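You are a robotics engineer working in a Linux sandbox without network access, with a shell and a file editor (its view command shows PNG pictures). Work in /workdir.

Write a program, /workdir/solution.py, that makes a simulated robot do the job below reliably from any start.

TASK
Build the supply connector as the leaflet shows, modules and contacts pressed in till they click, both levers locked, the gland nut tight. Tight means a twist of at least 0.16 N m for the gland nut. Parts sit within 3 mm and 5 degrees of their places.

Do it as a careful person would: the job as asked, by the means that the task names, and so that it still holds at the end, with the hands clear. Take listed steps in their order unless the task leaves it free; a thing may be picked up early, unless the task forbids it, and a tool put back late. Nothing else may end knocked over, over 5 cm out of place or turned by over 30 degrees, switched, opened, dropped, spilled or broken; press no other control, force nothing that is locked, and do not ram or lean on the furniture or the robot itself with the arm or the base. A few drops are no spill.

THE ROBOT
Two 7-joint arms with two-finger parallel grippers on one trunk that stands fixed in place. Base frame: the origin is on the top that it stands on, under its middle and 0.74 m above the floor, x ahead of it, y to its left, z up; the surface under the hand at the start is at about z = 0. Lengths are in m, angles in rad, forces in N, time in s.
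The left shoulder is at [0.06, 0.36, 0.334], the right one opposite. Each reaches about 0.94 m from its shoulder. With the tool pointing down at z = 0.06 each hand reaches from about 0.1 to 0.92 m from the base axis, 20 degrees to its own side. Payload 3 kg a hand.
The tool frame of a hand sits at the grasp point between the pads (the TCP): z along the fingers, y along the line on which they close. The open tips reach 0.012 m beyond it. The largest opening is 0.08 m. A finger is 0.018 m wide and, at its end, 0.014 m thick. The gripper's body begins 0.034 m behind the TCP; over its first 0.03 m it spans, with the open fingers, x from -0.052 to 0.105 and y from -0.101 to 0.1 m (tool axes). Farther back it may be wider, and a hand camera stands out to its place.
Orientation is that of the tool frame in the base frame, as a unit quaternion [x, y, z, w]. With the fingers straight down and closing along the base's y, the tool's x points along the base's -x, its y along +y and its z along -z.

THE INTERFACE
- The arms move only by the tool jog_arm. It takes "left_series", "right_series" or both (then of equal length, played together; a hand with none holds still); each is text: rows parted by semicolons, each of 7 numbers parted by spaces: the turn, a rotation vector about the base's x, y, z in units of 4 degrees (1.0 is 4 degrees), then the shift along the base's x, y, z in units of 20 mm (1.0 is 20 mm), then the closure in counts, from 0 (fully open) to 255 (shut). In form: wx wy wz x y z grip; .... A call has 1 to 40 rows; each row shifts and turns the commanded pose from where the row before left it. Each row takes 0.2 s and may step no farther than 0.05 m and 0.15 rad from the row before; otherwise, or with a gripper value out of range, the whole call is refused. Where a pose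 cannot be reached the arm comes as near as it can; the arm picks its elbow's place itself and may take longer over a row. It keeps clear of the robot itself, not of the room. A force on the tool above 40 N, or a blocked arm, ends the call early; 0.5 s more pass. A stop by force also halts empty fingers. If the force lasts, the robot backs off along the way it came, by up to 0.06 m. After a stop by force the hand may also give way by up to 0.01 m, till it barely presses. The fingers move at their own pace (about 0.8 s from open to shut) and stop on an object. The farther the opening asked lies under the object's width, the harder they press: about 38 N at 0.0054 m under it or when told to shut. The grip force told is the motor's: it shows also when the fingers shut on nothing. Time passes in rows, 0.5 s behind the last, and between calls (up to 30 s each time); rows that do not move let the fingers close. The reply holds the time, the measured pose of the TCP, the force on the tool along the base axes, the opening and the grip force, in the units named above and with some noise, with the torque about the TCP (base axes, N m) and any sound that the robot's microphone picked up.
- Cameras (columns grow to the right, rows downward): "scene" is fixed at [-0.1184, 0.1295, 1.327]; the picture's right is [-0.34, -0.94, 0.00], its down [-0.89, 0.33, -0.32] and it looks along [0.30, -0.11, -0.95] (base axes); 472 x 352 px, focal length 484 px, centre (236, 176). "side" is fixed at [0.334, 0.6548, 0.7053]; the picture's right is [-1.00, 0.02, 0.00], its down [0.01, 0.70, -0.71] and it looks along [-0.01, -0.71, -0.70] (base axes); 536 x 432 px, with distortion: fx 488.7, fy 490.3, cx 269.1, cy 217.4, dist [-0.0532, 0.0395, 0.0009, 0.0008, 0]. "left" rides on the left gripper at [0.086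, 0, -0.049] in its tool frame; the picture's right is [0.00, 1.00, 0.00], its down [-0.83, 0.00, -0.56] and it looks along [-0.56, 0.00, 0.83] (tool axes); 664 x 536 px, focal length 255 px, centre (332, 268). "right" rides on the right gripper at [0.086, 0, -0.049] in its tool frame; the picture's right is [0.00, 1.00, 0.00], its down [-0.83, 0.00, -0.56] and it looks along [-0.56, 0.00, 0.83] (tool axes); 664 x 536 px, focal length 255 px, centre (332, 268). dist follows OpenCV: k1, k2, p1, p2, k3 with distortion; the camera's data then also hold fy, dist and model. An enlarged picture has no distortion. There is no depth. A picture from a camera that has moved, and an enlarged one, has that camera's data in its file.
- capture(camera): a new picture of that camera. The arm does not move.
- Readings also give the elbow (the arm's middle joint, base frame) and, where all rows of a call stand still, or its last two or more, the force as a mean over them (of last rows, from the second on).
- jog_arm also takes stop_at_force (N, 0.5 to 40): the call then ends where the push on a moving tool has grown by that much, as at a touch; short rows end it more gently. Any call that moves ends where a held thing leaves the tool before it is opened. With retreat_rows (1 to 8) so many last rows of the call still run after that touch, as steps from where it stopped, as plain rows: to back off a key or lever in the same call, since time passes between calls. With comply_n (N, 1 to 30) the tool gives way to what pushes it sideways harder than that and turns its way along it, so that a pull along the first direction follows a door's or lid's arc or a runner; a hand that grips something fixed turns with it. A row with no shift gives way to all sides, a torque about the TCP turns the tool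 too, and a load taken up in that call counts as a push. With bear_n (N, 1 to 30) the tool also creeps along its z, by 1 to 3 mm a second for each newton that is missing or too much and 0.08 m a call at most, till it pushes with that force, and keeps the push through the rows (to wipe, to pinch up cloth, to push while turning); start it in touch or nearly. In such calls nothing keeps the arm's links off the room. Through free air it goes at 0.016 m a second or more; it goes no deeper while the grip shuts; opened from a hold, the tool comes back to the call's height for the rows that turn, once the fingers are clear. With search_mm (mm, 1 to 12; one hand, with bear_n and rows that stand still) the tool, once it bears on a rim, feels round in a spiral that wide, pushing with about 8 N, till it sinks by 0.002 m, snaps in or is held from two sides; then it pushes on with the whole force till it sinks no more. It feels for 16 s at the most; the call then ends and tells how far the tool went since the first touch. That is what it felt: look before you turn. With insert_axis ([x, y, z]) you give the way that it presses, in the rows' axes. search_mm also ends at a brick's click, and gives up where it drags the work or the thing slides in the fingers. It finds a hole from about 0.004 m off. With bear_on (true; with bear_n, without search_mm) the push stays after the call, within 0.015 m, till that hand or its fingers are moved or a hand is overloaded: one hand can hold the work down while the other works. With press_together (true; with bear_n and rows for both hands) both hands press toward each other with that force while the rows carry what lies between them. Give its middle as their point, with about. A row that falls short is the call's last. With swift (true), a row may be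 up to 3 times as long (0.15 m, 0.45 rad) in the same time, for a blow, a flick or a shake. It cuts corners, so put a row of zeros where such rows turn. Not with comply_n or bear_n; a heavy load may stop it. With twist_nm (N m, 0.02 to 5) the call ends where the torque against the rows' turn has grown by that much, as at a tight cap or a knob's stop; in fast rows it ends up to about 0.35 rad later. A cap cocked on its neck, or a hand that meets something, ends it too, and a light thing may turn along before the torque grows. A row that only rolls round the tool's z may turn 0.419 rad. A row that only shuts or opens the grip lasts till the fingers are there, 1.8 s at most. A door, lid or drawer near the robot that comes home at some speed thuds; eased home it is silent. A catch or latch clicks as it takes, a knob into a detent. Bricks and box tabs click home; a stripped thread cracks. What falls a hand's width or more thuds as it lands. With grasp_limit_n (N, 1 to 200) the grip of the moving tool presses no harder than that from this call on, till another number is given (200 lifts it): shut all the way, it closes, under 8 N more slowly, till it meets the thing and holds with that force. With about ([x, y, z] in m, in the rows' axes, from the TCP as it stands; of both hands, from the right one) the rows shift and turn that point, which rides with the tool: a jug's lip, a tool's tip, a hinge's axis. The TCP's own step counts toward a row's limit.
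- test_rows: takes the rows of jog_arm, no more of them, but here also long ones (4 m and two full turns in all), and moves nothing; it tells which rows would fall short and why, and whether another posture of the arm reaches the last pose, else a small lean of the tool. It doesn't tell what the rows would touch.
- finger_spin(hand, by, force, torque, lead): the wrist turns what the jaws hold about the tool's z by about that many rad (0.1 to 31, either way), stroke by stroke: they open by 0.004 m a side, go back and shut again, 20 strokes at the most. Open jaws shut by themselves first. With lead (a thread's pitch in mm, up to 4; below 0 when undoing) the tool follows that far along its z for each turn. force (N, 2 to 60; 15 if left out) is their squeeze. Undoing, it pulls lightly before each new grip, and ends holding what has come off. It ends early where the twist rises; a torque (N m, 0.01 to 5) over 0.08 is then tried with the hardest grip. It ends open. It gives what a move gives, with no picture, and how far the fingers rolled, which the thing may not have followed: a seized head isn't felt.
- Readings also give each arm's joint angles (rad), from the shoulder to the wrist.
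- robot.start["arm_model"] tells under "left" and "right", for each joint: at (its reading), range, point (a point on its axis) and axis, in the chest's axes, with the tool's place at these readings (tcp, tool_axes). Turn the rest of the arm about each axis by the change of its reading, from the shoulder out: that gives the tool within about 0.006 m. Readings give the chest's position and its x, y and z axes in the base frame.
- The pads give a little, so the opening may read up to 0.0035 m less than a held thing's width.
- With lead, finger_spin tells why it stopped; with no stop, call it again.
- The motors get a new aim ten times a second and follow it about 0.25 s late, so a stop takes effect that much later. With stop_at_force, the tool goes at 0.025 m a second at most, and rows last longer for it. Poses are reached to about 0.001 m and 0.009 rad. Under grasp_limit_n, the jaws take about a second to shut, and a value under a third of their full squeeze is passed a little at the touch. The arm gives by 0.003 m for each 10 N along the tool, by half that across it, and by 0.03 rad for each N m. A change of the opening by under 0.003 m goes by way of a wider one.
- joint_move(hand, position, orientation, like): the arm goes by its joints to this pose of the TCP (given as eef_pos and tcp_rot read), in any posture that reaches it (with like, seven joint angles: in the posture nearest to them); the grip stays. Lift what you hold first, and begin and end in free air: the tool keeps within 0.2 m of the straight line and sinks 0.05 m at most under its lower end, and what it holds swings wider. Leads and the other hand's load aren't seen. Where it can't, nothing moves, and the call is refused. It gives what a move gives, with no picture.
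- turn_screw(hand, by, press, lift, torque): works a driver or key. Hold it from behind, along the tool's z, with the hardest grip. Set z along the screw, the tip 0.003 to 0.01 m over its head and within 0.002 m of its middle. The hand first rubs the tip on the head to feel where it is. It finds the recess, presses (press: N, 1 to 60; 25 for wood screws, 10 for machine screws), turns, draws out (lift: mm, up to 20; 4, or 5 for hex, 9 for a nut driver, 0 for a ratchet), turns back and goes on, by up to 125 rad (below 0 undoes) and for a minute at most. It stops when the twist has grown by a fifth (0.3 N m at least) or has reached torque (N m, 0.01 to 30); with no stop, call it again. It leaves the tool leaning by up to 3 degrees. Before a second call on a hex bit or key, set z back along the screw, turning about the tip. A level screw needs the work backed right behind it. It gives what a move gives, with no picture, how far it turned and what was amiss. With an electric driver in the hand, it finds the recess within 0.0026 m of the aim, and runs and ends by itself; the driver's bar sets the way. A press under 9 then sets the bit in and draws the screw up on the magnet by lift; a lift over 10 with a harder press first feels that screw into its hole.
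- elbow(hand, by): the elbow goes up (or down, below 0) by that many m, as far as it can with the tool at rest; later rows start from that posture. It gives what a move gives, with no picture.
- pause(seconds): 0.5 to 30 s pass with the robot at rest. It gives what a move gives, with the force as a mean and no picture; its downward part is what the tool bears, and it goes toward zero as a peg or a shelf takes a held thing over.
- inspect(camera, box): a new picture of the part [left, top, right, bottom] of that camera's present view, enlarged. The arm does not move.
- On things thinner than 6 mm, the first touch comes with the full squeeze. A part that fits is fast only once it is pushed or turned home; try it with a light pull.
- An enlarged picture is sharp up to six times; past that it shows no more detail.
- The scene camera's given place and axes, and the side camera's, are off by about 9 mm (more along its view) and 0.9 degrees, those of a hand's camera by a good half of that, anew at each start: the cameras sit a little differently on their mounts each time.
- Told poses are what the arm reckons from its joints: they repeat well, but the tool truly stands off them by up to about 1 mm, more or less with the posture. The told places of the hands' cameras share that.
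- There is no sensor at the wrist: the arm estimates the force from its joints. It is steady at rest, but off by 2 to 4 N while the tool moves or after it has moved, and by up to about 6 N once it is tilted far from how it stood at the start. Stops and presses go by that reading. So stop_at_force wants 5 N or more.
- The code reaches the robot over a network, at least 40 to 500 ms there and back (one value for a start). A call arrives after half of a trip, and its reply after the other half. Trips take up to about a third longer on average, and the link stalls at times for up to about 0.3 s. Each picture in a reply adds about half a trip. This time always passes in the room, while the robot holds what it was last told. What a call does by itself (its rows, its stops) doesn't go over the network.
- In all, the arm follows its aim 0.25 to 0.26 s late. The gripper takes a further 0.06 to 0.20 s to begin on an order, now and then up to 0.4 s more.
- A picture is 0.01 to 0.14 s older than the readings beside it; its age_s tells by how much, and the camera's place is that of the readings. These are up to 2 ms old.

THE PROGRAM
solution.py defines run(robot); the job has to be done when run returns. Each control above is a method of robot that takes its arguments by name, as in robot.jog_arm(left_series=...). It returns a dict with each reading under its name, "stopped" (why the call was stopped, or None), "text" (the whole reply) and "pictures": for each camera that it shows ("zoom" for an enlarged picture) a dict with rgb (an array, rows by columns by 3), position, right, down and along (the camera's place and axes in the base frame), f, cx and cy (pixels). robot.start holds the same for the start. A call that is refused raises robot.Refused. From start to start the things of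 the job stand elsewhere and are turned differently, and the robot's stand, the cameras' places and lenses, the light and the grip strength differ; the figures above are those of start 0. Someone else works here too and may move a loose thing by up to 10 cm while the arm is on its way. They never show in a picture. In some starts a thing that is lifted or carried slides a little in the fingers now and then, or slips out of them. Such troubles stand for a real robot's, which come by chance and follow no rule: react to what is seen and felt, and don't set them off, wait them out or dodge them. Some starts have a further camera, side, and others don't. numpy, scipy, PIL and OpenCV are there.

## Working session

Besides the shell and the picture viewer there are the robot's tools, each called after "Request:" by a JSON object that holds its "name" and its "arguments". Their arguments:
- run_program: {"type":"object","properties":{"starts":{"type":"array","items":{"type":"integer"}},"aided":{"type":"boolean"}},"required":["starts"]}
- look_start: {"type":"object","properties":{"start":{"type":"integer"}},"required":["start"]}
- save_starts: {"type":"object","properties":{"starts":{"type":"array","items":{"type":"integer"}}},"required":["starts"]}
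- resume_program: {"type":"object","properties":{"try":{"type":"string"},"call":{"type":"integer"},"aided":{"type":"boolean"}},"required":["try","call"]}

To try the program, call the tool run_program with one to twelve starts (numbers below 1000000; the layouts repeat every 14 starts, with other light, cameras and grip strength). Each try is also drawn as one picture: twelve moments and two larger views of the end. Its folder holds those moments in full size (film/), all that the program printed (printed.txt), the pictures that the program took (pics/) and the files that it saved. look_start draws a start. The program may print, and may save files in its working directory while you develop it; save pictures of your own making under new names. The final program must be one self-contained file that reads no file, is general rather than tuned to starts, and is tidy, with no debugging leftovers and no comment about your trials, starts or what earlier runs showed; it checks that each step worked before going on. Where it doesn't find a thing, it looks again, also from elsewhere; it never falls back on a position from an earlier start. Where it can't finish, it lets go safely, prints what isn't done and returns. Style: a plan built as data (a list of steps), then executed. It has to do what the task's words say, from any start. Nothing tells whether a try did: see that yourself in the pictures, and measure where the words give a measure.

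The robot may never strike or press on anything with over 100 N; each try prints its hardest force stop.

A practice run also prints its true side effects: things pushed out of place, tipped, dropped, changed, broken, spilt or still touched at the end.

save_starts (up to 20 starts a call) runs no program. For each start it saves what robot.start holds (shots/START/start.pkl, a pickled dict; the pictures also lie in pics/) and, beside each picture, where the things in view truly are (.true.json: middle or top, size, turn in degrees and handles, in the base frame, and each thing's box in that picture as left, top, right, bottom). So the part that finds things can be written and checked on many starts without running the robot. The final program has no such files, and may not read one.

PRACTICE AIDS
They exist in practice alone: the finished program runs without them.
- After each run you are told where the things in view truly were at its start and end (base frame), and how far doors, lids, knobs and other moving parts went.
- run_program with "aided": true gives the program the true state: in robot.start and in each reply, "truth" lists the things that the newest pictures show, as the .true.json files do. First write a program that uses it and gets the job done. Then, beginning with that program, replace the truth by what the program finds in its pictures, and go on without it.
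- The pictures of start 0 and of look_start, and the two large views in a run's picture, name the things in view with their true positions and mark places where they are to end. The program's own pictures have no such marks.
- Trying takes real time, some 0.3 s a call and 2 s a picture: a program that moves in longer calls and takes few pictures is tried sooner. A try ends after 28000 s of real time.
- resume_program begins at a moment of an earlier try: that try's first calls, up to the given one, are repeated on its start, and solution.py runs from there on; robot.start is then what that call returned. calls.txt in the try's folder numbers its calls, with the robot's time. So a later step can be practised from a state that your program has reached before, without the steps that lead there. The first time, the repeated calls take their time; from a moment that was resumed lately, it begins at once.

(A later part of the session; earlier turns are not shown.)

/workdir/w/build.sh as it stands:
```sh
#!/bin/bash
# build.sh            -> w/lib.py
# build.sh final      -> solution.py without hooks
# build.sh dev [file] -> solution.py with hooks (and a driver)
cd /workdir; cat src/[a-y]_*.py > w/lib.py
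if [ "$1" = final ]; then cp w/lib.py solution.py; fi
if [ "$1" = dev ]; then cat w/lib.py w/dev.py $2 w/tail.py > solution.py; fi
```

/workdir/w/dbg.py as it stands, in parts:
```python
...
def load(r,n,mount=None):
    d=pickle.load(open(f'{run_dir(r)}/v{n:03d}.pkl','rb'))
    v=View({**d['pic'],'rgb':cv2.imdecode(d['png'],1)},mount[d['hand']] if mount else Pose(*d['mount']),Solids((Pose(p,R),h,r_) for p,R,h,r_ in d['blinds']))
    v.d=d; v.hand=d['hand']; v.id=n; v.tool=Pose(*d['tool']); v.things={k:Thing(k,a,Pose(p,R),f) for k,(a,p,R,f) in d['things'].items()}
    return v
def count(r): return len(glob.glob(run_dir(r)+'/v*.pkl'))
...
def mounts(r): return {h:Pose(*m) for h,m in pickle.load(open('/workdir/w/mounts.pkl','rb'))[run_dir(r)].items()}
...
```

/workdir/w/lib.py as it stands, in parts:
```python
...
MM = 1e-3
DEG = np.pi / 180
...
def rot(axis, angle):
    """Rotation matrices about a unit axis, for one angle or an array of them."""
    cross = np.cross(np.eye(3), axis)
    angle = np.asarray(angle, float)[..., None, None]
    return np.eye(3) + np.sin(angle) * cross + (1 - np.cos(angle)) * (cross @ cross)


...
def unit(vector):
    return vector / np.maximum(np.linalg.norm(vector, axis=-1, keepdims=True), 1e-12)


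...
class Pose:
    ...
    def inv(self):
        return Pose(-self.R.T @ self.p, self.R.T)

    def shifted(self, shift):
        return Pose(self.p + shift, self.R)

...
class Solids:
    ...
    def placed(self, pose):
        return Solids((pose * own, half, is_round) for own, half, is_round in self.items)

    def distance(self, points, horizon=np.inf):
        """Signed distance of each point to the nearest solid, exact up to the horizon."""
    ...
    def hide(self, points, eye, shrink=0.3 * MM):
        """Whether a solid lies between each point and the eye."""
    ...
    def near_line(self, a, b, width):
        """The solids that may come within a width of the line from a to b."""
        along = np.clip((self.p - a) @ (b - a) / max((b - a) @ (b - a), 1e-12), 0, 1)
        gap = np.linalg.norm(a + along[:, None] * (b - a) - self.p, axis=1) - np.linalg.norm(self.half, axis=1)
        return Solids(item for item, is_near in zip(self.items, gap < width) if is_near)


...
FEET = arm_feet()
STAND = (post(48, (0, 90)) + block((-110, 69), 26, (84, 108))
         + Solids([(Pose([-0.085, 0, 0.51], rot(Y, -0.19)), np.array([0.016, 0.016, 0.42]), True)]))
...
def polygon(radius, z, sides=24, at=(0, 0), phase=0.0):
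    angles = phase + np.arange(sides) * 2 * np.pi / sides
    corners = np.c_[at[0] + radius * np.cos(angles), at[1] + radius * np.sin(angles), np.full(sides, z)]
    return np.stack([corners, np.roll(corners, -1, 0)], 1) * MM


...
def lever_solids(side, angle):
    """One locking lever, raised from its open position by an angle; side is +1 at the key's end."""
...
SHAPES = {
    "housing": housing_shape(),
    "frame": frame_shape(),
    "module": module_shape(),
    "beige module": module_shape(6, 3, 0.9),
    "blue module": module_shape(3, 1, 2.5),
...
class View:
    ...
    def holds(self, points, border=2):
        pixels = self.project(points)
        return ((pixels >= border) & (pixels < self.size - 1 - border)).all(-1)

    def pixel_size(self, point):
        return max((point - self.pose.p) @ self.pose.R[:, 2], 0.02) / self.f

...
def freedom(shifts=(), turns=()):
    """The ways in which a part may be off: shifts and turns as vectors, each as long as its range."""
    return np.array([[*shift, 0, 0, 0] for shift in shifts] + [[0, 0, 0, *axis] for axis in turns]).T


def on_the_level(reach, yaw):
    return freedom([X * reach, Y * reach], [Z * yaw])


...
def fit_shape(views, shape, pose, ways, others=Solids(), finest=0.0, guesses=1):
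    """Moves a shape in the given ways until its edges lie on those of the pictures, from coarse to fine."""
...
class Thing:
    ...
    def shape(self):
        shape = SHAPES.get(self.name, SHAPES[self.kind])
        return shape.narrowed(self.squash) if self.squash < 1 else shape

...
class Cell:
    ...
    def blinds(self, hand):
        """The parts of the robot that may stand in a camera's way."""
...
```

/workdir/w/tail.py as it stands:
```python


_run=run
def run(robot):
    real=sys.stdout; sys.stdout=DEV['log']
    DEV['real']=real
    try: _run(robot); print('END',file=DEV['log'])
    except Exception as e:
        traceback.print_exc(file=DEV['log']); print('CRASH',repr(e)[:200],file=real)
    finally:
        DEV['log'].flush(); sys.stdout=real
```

View /workdir/w/v.png

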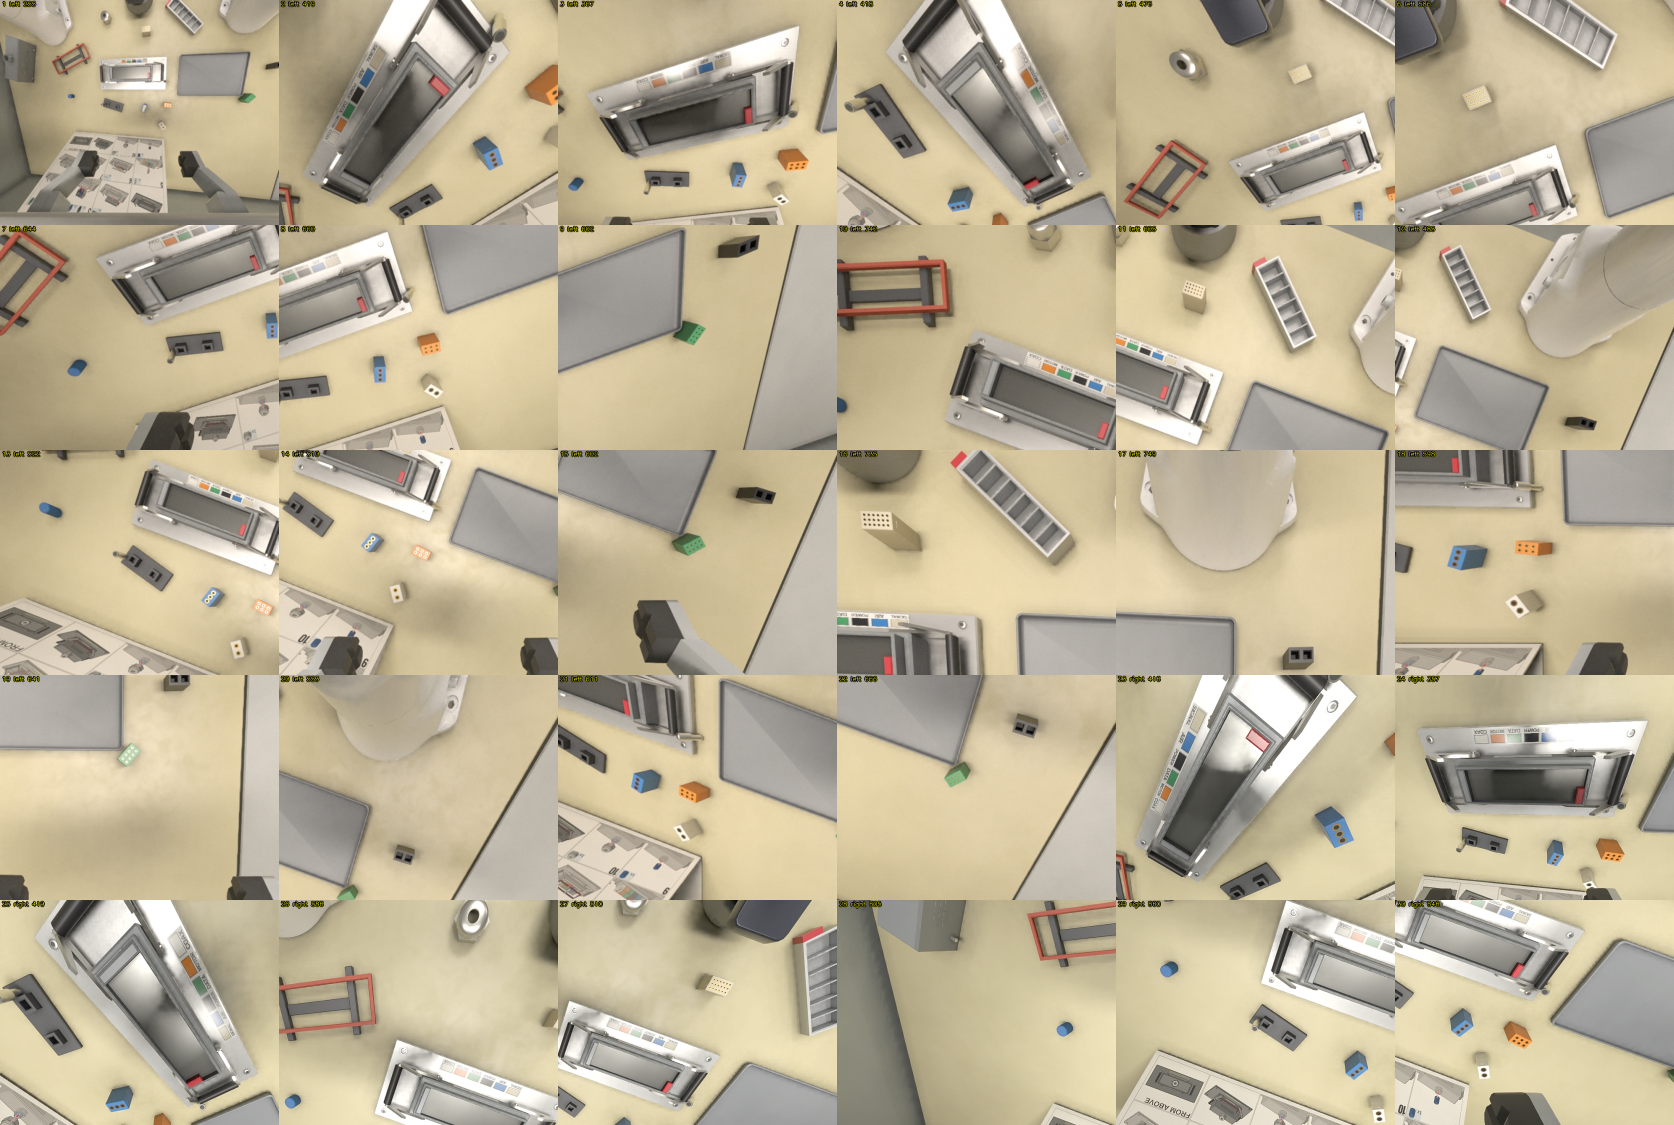

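```bash
cd /workdir && cat > src/g_find.py <<'E'


# ---------------------------------------------------------- finding things

def edge_points(view):
    """Rays through the edges of a picture, each with a second ray one pixel along the edge, and their strengths."""
    image = cv2.GaussianBlur(np.log(view.rgb.astype(np.float32) + 40), (0, 0), 1.1)
    dx, dy = (cv2.Sobel(image, cv2.CV_32F, *order) / 8 for order in ((1, 0), (0, 1)))
    channel = np.hypot(dx, dy).argmax(2)[..., None]
    dx, dy = (np.take_along_axis(change, channel, 2)[..., 0] for change in (dx, dy))
    faint = max(3 * np.median(np.hypot(dx, dy)), 0.008)
    rows, columns = np.nonzero(cv2.Canny(*((change * 20 / faint).astype(np.int16) for change in (dx, dy)), 16, 30,
                                         L2gradient=True))
    pixels, along = np.c_[columns, rows], np.c_[-dy[rows, columns], dx[rows, columns]]
    contrast = (along ** 2).sum(1)
    rays = view.rays(pixels)
    keep = rays[:, 2] < -0.3 * np.linalg.norm(rays, axis=1)
    keep[keep] = ~view.blinds.hide(view.pose.p + rays[keep] * (0.02 - view.pose.p[2]) / rays[keep, 2:], view.pose.p)
    step = along / np.abs(along).max(1, keepdims=True)
    return rays[keep], view.rays(pixels + step)[keep], (contrast / (contrast + (1.5 * faint) ** 2))[keep]


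class EdgeMap:
    """For a patch of the bench: how many of some views see a level edge, by height, direction and place."""
    CELL = 1.5 * MM
    LAYER = 2 * MM
    DIRECTIONS = 12
    BORDER = 100    # cells

    def __init__(self, views, low, high):
        self.low = np.array(low) - self.BORDER * self.CELL
        self.size = np.ceil(np.subtract(high, low) / self.CELL).astype(int) + 2 * self.BORDER
        coarse = np.mgrid[:self.size[0]:6, :self.size[1]:6].transpose(1, 2, 0) + 2.5
        places = np.dstack([self.low + coarse * self.CELL, np.full(coarse.shape[:2], 0.02)]).reshape(-1, 3)
        cover, edges = np.zeros(len(places)), []
        for view in views:
            seen = view.holds(places) & (unit(view.pose.p - places)[:, 2] > 0.3)
            seen[seen] = ~view.blinds.hide(places[seen], view.pose.p)
            cover += seen
            rays, next_rays, strength = edge_points(view)
            slope = rays[:, :2] / rays[:, 2:]
            edges.append(np.c_[np.tile(view.pose.p, (len(rays), 1)), slope, next_rays[:, :2] / next_rays[:, 2:] - slope,
                               strength])
        self.edges = np.concatenate(edges)
        cover = cv2.resize(cover.reshape(coarse.shape[:2]), None, fx=6, fy=6)[:self.size[0], :self.size[1]]
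        self.cover = cover.astype(np.float32) + 0.1 * min(len(views), 5)
        self.layers = {}

    def layer(self, number):
        if number not in self.layers:
            eye, slope, step, strength = np.split(self.edges, (3, 5, 7), axis=1)
            drop = number * self.LAYER - eye[:, 2:]
            cells = np.round((eye[:, :2] + slope * drop - self.low) / self.CELL).astype(int)
            inside = ((cells >= 0) & (cells < self.size)).all(1)
            weight = (strength[:, 0] * np.linalg.norm(step * drop, axis=1) / self.CELL)[inside]
            direction = np.arctan2(step[inside, 1], step[inside, 0]) / np.pi * self.DIRECTIONS
            votes = np.zeros((self.DIRECTIONS, *self.size), np.float32)
            for offset in (-1, 0, 1):
                nearest = np.round(direction).astype(int) + offset
                share = np.clip(1.5 - np.abs(direction - nearest), 0, 1)
                np.add.at(votes, (nearest % self.DIRECTIONS, *cells[inside].T), np.minimum(weight, 1) * share)
            blurred = np.array([cv2.GaussianBlur(plane, (0, 0), 0.7) for plane in votes]) / self.cover
            self.layers[number] = (np.sqrt(np.minimum(1.75 * blurred, 1)) * 255).astype(np.uint8)
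        return self.layers[number]

    def scores(self, points, directions):
        """How well some pieces of edge, given as from the bench's origin, suit each place of the patch."""
        width, length = self.size - 2 * self.BORDER
        total = np.zeros((width, length), np.uint16)
        cells = np.round(points[:, :2] / self.CELL).astype(int) + self.BORDER
        for (i, j), height, direction in zip(cells, points[:, 2], directions):
            plane = self.layer(round(height / self.LAYER))[round(direction / np.pi * self.DIRECTIONS) % self.DIRECTIONS]
            total += plane[i:i + width, j:j + length]
        return total * np.float32(1 / 255 / len(points))

    def candidates(self, shape, poses, count):
        """The best places for a shape in each of some poses over the origin, turned about the vertical in any way."""
        best = np.zeros(self.size - 2 * self.BORDER, np.float32)
        which, turned = np.zeros(best.shape, int), []
        for pose in poses:
            points, directions = seen_from_above(shape, pose)
            symmetry = shape.symmetry if abs(pose.R[2, 2]) > 0.99 else 1
            period = 2 * np.pi / symmetry if symmetry else 0.01
            for yaw in np.linspace(0, period, int(np.ceil(period * shape.radius / (3.5 * MM))), endpoint=False):
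                scores = self.scores(points @ rot(Z, yaw).T, directions + yaw)
                np.putmask(which, scores > best, len(turned))
                np.maximum(best, scores, out=best)
                turned.append(Pose(R=rot(Z, yaw)) * pose)
        peaks = np.argwhere(best == ndimage.maximum_filter(best, 9))
        peaks = peaks[np.argsort(-best[tuple(peaks.T)])[:count]]
        return [(best[i, j], turned[which[i, j]].shifted([*self.low + (np.array([i, j]) + self.BORDER) * self.CELL, 0]))
                for i, j in peaks]


def seen_from_above(shape, pose, count=70):
    """Evenly spread points on those edges of a shape that show from above, and the directions of the edges there."""
    lines = pose(shape.lines(pose.inv()(10 * Z)))
    span = lines[:, 1] - lines[:, 0]
    reach = np.cumsum(np.hypot(span[:, 0], span[:, 1]))
    marks = (np.arange(8 * count) + 0.5) * reach[-1] / (8 * count)
    line = np.searchsorted(reach, marks)
    points = lines[line, 1] - span[line] * ((reach[line] - marks) / np.hypot(*span[line, :2].T))[:, None]
    solids = shape.solids.placed(pose)
    hidden = sum(solids.hide(points + unit(eye) * 1.5 * MM, eye) for eye in np.array(list(product((-3, 3), (-3, 3), [10]))))
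    shown = np.flatnonzero(hidden < 2)
    shown = shown[np.linspace(0, len(shown) - 1, min(count, int(reach[-1] / (2 * MM)))).astype(int)]
    return points[shown], np.arctan2(span[line[shown], 1], span[line[shown], 0])


def resting(shape, R, height=0.0):
    """The pose of a shape that is turned so, with its middle over the origin and its lowest point at a height."""
    middle = R @ shape.middle
    return Pose([-middle[0], -middle[1], height - (shape.edges @ R[2]).min()], R)
E
w/build.sh; cd w; cat > t17.py <<'E'
from dbg import *; import time,sys
LAY=pickle.load(open('layouts.pkl','rb'))
def data(k):
    r='016_start29' if k==1 else '017_start%d'%(28+k); m=mounts(r)
    vs=[load(r,i,m) for i in range(2,count(r)+1)]
    return [v for v in vs if v.pose.p[2]>.3],{n:Thing(n,a,Pose(p,R)) for n,(a,p,R) in LAY[k].items()}
if __name__=='__main__':
  for k in map(int,sys.argv[1:]):
    vs,T=data(k); hy=T['housing'].pose.p[1]; t=time.time()
    E=EdgeMap(vs,(-.03,hy-.585),(.55,hy+.585)); print(k,len(vs),len(E.edges),time.time()-t)
    I=np.eye(3); LY=rot(X,90*DEG); LX=rot(Y,90*DEG)
    for kind,Rs,hs in (('hood',[I],[0]),('frame',[I],[0,.004]),('gasket',[I],[0,.01]),('tray',[I],[0]),('rack',[I],[0]),('rest',[I],[0]),('nut',[I],[0,.004]),('plug',[I,LY],[0,.004]),('module',[I,LY,LX],[0,.004]),('contact',[I,LY],[0,.004,.01])):
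        S=SHAPES[kind]; t=time.time(); tr=[x for x in T.values() if x.kind==kind]
        c=E.candidates(S,[resting(S,R,h) for R in Rs for h in hs],len(tr)*2+6)
        o=''
        for s,P in c:
            d=[np.linalg.norm(x.middle-P(S.middle)) for x in tr]; ot=min(T.values(),key=lambda x:x.solids().distance(P(S.middle)[None])[0])
            o+=' %.2f%s'%(s,'*%d'%(min(d)*1e3) if d and min(d)<.012 else ot.kind[:2] if ot.solids().distance(P(S.middle)[None])[0]<.02 else '')
        print('  ',kind,'%.1fs'%(time.time()-t),o)
E
python t17.py 13 9 7
```

```text
13 37 479816 9.790102243423462
   hood 1.2s  0.77*1 0.59ho 0.58ho 0.58ho 0.55ho 0.51ho 0.50ho 0.49ho
   frame 1.8s  0.91*8 0.75fr 0.75fr 0.62fr 0.60fr 0.58re 0.57re 0.56re
   gasket 1.2s  0.96*0 0.72ho 0.67ho 0.67ho 0.66ho 0.66ho 0.58ho 0.52le
   tray 0.5s  0.80*4 0.54tr 0.50tr 0.47tr 0.44tr 0.42ho 0.41tr 0.40ho
   rack 0.1s  0.79*0 0.68re 0.67fr 0.66fr 0.66fr 0.63re 0.61re 0.59re
   rest 0.2s  0.79*0 0.68re 0.61re 0.57*10 0.51fr 0.50ho 0.50ho 0.50ho
   nut 1.1s  0.78*1 0.43mo 0.42fr 0.42fr 0.41fr 0.41fr 0.41fr 0.41fr
   plug 0.2s  0.97fr 0.96fr 0.96fr 0.95fr 0.95fr 0.93fr 0.90re 0.86re
   module 1.6s  0.87fr 0.87fr 0.87fr 0.87*1 0.87fr 0.85fr 0.85fr 0.83fr 0.82fr 0.76*1 0.76*1 0.76*0 0.74*1 0.73*2 0.73re 0.69re 0.67re 0.67re
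   contact 1.4s  0.79fr 0.75ho 0.75re 0.74re 0.74re 0.73ho 0.73ho 0.73fr 0.72ho 0.72fr
9 37 561374 10.788768768310547
   hood 1.2s  0.74*1 0.61ho 0.59ho 0.58ho 0.52ho 0.51ho 0.50ho 0.49ho
   frame 1.8s  0.82*1 0.80*7 0.68fr 0.68fr 0.66fr 0.60fr 0.57fr 0.55fr
   gasket 1.2s  0.86*2 0.71ho 0.66ho 0.66ho 0.64re 0.52re 0.49tr 0.49
   tray 0.6s  0.81*4 0.55tr 0.49tr 0.47ho 0.44tr 0.43ho 0.42tr 0.42ra
   rack 0.1s  0.70*1 0.60re 0.57ga 0.56ho 0.55fr 0.55fr 0.55ho 0.55re
   rest 0.2s  0.73*1 0.62re 0.62ga 0.55*8 0.50ho 0.50ho 0.50re 0.49ho
   nut 1.2s  0.69*2 0.42mo 0.38fr 0.38mo 0.38mo 0.38fr 0.37fr 0.37mo
   plug 0.2s  0.91fr 0.88ho 0.88fr 0.87fr 0.86fr 0.86ho 0.85ho 0.85ga
   module 1.7s  0.79*1 0.78*1 0.78*3 0.77fr 0.77fr 0.77*3 0.76fr 0.76fr 0.76fr 0.76fr 0.76*3 0.76fr 0.76fr 0.75fr 0.75fr 0.70*1 0.66re 0.63ho
   contact 1.4s  0.72ho 0.71ho 0.69ho 0.69ho 0.69ho 0.69fr 0.69fr 0.68re 0.68fr 0.68re
7 37 486318 9.642420291900635
   hood 1.2s  0.83*1 0.62ho 0.62ho 0.58ho 0.58ho 0.55ho 0.53ho 0.53ho
   frame 1.7s  0.80*1 0.80*8 0.65fr 0.65fr 0.64fr 0.64fr 0.54re 0.54fr
   gasket 1.1s  0.95*0 0.71ho 0.67ho 0.65ho 0.63ho 0.50le 0.50ho 0.50le
   tray 0.6s  0.84*2 0.57tr 0.51tr 0.49tr 0.44ho 0.44ho 0.44ho 0.43tr
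   rack 0.2s  0.73*0 0.62re 0.57ho 0.56ho 0.55ho 0.55ho 0.54re 0.54ho
   rest 0.2s  0.77*0 0.69re 0.59ga 0.57re 0.52ho 0.52ho 0.52ho 0.52ho
   nut 1.0s  0.57*1 0.40mo 0.40mo 0.39mo 0.39ho 0.37mo 0.36 0.36fr
   plug 0.2s  0.89ho 0.88ho 0.88ho 0.87fr 0.87ga 0.87ho 0.86fr 0.86fr
   module 1.3s  0.84*0 0.84*1 0.80*0 0.80*0 0.75fr 0.75fr 0.74*1 0.73fr 0.73fr 0.72fr 0.72fr 0.70ga 0.68re 0.68*1 0.66re 0.66re 0.65ga 0.65ho
   contact 1.2s  0.75ho 0.73ho 0.72ho 0.72ho 0.71ho 0.69re 0.69re 0.67re 0.66fr 0.65fr
```

```bash
cd /workdir && python - <<'E'
s=open('src/g_find.py').read()
a=s.index('    def scores(self, points, directions):')
b=s.index('def seen_from_above')
s=s[:a]+'''    def scores(self, points, directions, window):
        """How well some pieces of edge, given as from the bench's origin, suit each place in a window of cells."""
        total = np.zeros([side.stop - side.start for side in window], np.uint16)
        corners = np.round(points[:, :2] / self.CELL).astype(int) + [side.start for side in window]
        for (i, j), height, direction in zip(corners, points[:, 2], directions):
            plane = self.layer(round(height / self.LAYER))[round(direction / np.pi * self.DIRECTIONS) % self.DIRECTIONS]
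            total += plane[i:i + total.shape[0], j:j + total.shape[1]]
        return total * np.float32(1 / 255 / len(points))

    def relief(self, solids):
        """The height of some solids at each place of the patch, in layers; -1 outside it."""
        relief = np.zeros(self.size, np.int32)
        hulls = [pose((polygon(1 / MM, 0, 12)[:, :1] + [Z, -Z] if is_round else CORNERS).reshape(-1, 3) * half)
                 for pose, half, is_round in solids.items]
        for hull in sorted(hulls, key=lambda hull: hull[:, 2].max()):
            cells = np.round((hull[:, :2] - self.low) / self.CELL).astype(np.int32)[:, ::-1]
            if hull[:, 2].min() < 0.08:
                cv2.fillConvexPoly(relief, cv2.convexHull(cells.copy()), round(hull[:, 2].max() / self.LAYER))
        return np.pad(relief[self.BORDER:-self.BORDER, self.BORDER:-self.BORDER], self.BORDER, constant_values=-1)

    def candidates(self, shape, attitude, floors, count):
        """The best places for a shape in an attitude, turned about the vertical in any way, with their scores.

        floors maps each height that it may rest at to the cells where it may.
        """
        best, which, poses = np.zeros(self.size, np.float32), np.zeros(self.size, int), []
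        points, directions = seen_from_above(shape, resting(shape, attitude))
        symmetry = shape.symmetry if abs(attitude[2, 2]) > 0.99 else 1
        period = 2 * np.pi / symmetry if symmetry else 0.01
        for height, allowed in floors.items():
            window = ndimage.find_objects(allowed.astype(np.uint8))[0]
            for yaw in np.linspace(0, period, int(np.ceil(period * shape.radius / (3.5 * MM))), endpoint=False):
                scores = self.scores(points @ rot(Z, yaw).T + height * Z, directions + yaw, window) * allowed[window]
                np.copyto(which[window], len(poses), where=scores > best[window])
                np.maximum(best[window], scores, out=best[window])
                poses.append(resting(shape, rot(Z, yaw) @ attitude, height))
        peaks = np.argwhere((best == ndimage.maximum_filter(best, 9)) & (best > 0))
        peaks = peaks[np.argsort(-best[tuple(peaks.T)])[:count]]
        return [(best[i, j], poses[which[i, j]].shifted([*self.low + np.array([i, j]) * self.CELL, 0])) for i, j in peaks]


'''+s[b:]
s=s.replace('''def edge_points(view):''','''CORNERS = np.array(list(product((-1, 1), repeat=3)))
UPRIGHT, ON_FACE, ON_SIDE, UPSIDE_DOWN = np.eye(3), rot(X, 90 * DEG), rot(Y, 90 * DEG), rot(Y, 180 * DEG)


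def edge_points(view):''')
s+='''

def views_of(views, shape, pose, solids, count=6):
    """The views that show most of a shape, one from each place."""
    points, ranking = pose(shape.skin[::len(shape.skin) // 20 + 1]), {}
    middle = points.mean(0)
    for view in views:
        seen = view.holds(points, 6)
        if seen.any():
            screens = (solids + view.blinds).near_line(view.pose.p, middle, shape.radius)
            seen &= ~screens.hide(points + unit(view.pose.p - points) * 2 * MM, view.pose.p)
        worth = seen.mean() ** 2 / view.pixel_size(middle)
        place = tuple(np.round(view.pose.p / 0.02))
        if seen.mean() > 0.3 and worth > ranking.get(place, (0,))[0]:
            ranking[place] = worth, view
    return [view for _, view in sorted(ranking.values(), key=lambda entry: -entry[0])[:count]]
'''
open('src/g_find.py','w').write(s)
E
w/build.sh; cd w; cat > t18.py <<'E'
from t17 import *
def floors(E,solids,top):
    rel=E.relief(solids); out={}
    for l in np.unique(rel[(rel>=0)&(rel<=top/E.LAYER)]):
        if (rel==l).sum()>60: out[l*E.LAYER]=ndimage.binary_dilation(rel==l,iterations=2)&(rel>=0)
    return out
for k in map(int,sys.argv[1:]):
    vs,T=data(k); hy=T['housing'].pose.p[1]; t=time.time()
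    E=EdgeMap(vs,(-.03,hy-.585),(.55,hy+.585)); print(k,T['contact'].pose.p,T['contact2'].pose.p)
    known=FEET+STAND+T['housing'].solids()+T['leaflet'].solids()+lever_solids(1,0).placed(T['housing'].pose)+lever_solids(-1,0).placed(T['housing'].pose)
    for x in T.values():
        if x.kind in('hood','frame','gasket','tray','rack','rest'): known+=x.solids()
    for kind,Rs in (('nut',[UPRIGHT]),('module',[UPRIGHT,ON_FACE,ON_SIDE]),('plug',[UPRIGHT,ON_FACE]),('contact',[UPRIGHT,ON_FACE])):
        S=SHAPES[kind]; tr=[x for x in T.values() if x.kind==kind]; F=floors(E,known,.012)
        for R in Rs:
            t=time.time(); c=E.candidates(S,R,F,len(tr)+3 if R is UPRIGHT else 4); o=''
            for s,P in c:
                d=[np.linalg.norm(x.middle-P(S.middle)) for x in tr]; ot=min(T.values(),key=lambda x:x.solids().distance(P(S.middle)[None])[0])
                vv=views_of(vs,S,P,known)
                f=fit_shape(vv,S,P,on_the_level(3*MM,10*DEG),known)
                g=[fit_shape([v],S,f.pose,freedom([X*MM,Y*MM]),known) for v in vv]
                o+=' %.2f/%.2f/%.2f%s'%(s,f.share,np.average([a.share for a in g],weights=[a.amount+1e-9 for a in g]),'*%d'%(min(d)*1e3) if d and min(d)<.012 else ot.kind[:2] if ot.solids().distance(P(S.middle)[None])[0]<.02 else '')
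            print('  ',kind,'%.1fs'%(time.time()-t),o)
        for x in tr: known+=x.solids()
E
python t18.py 13 9 7 6
```

```text
13 [ 0.374 -0.15   0.006] [0.2913 0.1013 0.0013]
   nut 3.9s  0.78/0.53/0.71*1 0.43/0.28/0.29mo 0.41/0.28/0.29fr 0.41/0.27/0.28fr
   module 1.9s  0.87/0.66/0.72*1 0.78/0.32/0.39fr 0.76/0.48/0.66*1 0.76/0.47/0.72*1 0.76/0.44/0.69*0 0.75/0.33/0.37fr 0.74/0.59/0.68*1 0.73/0.29/0.36fr 0.73/0.55/0.74*2
   module 0.5s  0.85/0.39/0.50fr 0.84/0.36/0.45fr 0.84/0.38/0.46fr 0.84/0.34/0.45fr
   module 0.5s  0.77/0.33/0.36fr 0.76/0.28/0.35fr 0.75/0.26/0.31fr 0.75/0.29/0.32fr
   plug 0.2s  0.69/0.46/0.64*1 0.44/0.30/0.33 0.41/0.25/0.25 0.38/0.27/0.30fr
   plug 0.8s  0.92/0.38/0.41fr 0.91/0.30/0.34fr 0.90/0.24/0.29re 0.86/0.23/0.26re
   contact 0.3s  0.51/0.42/0.60*2 0.46/0.32/0.33 0.42/0.30/0.30 0.41/0.27/0.30co 0.40/0.23/0.25gaTraceback (most recent call last):
  File "/workdir/w/t18.py", line 20, in <module>
    f=fit_shape(vv,S,P,on_the_level(3*MM,10*DEG),known)
  File "/workdir/w/lib.py", line 613, in fit_shape
    match = Match(marks, [ways] * len(marks))
  File "/workdir/w/lib.py", line 548, in __init__
    self.slope = np.concatenate([m.slope @ freedom for m, freedom in zip(marks, freedoms)])
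                 ~~~~~~~~~~~~~~^^^^^^^^^^^^^^^^^^^^^^^^^^^^^^^^^^^^^^^^^^^^^^^^^^^^^^^^^^^^
ValueError: need at least one array to concatenate
```

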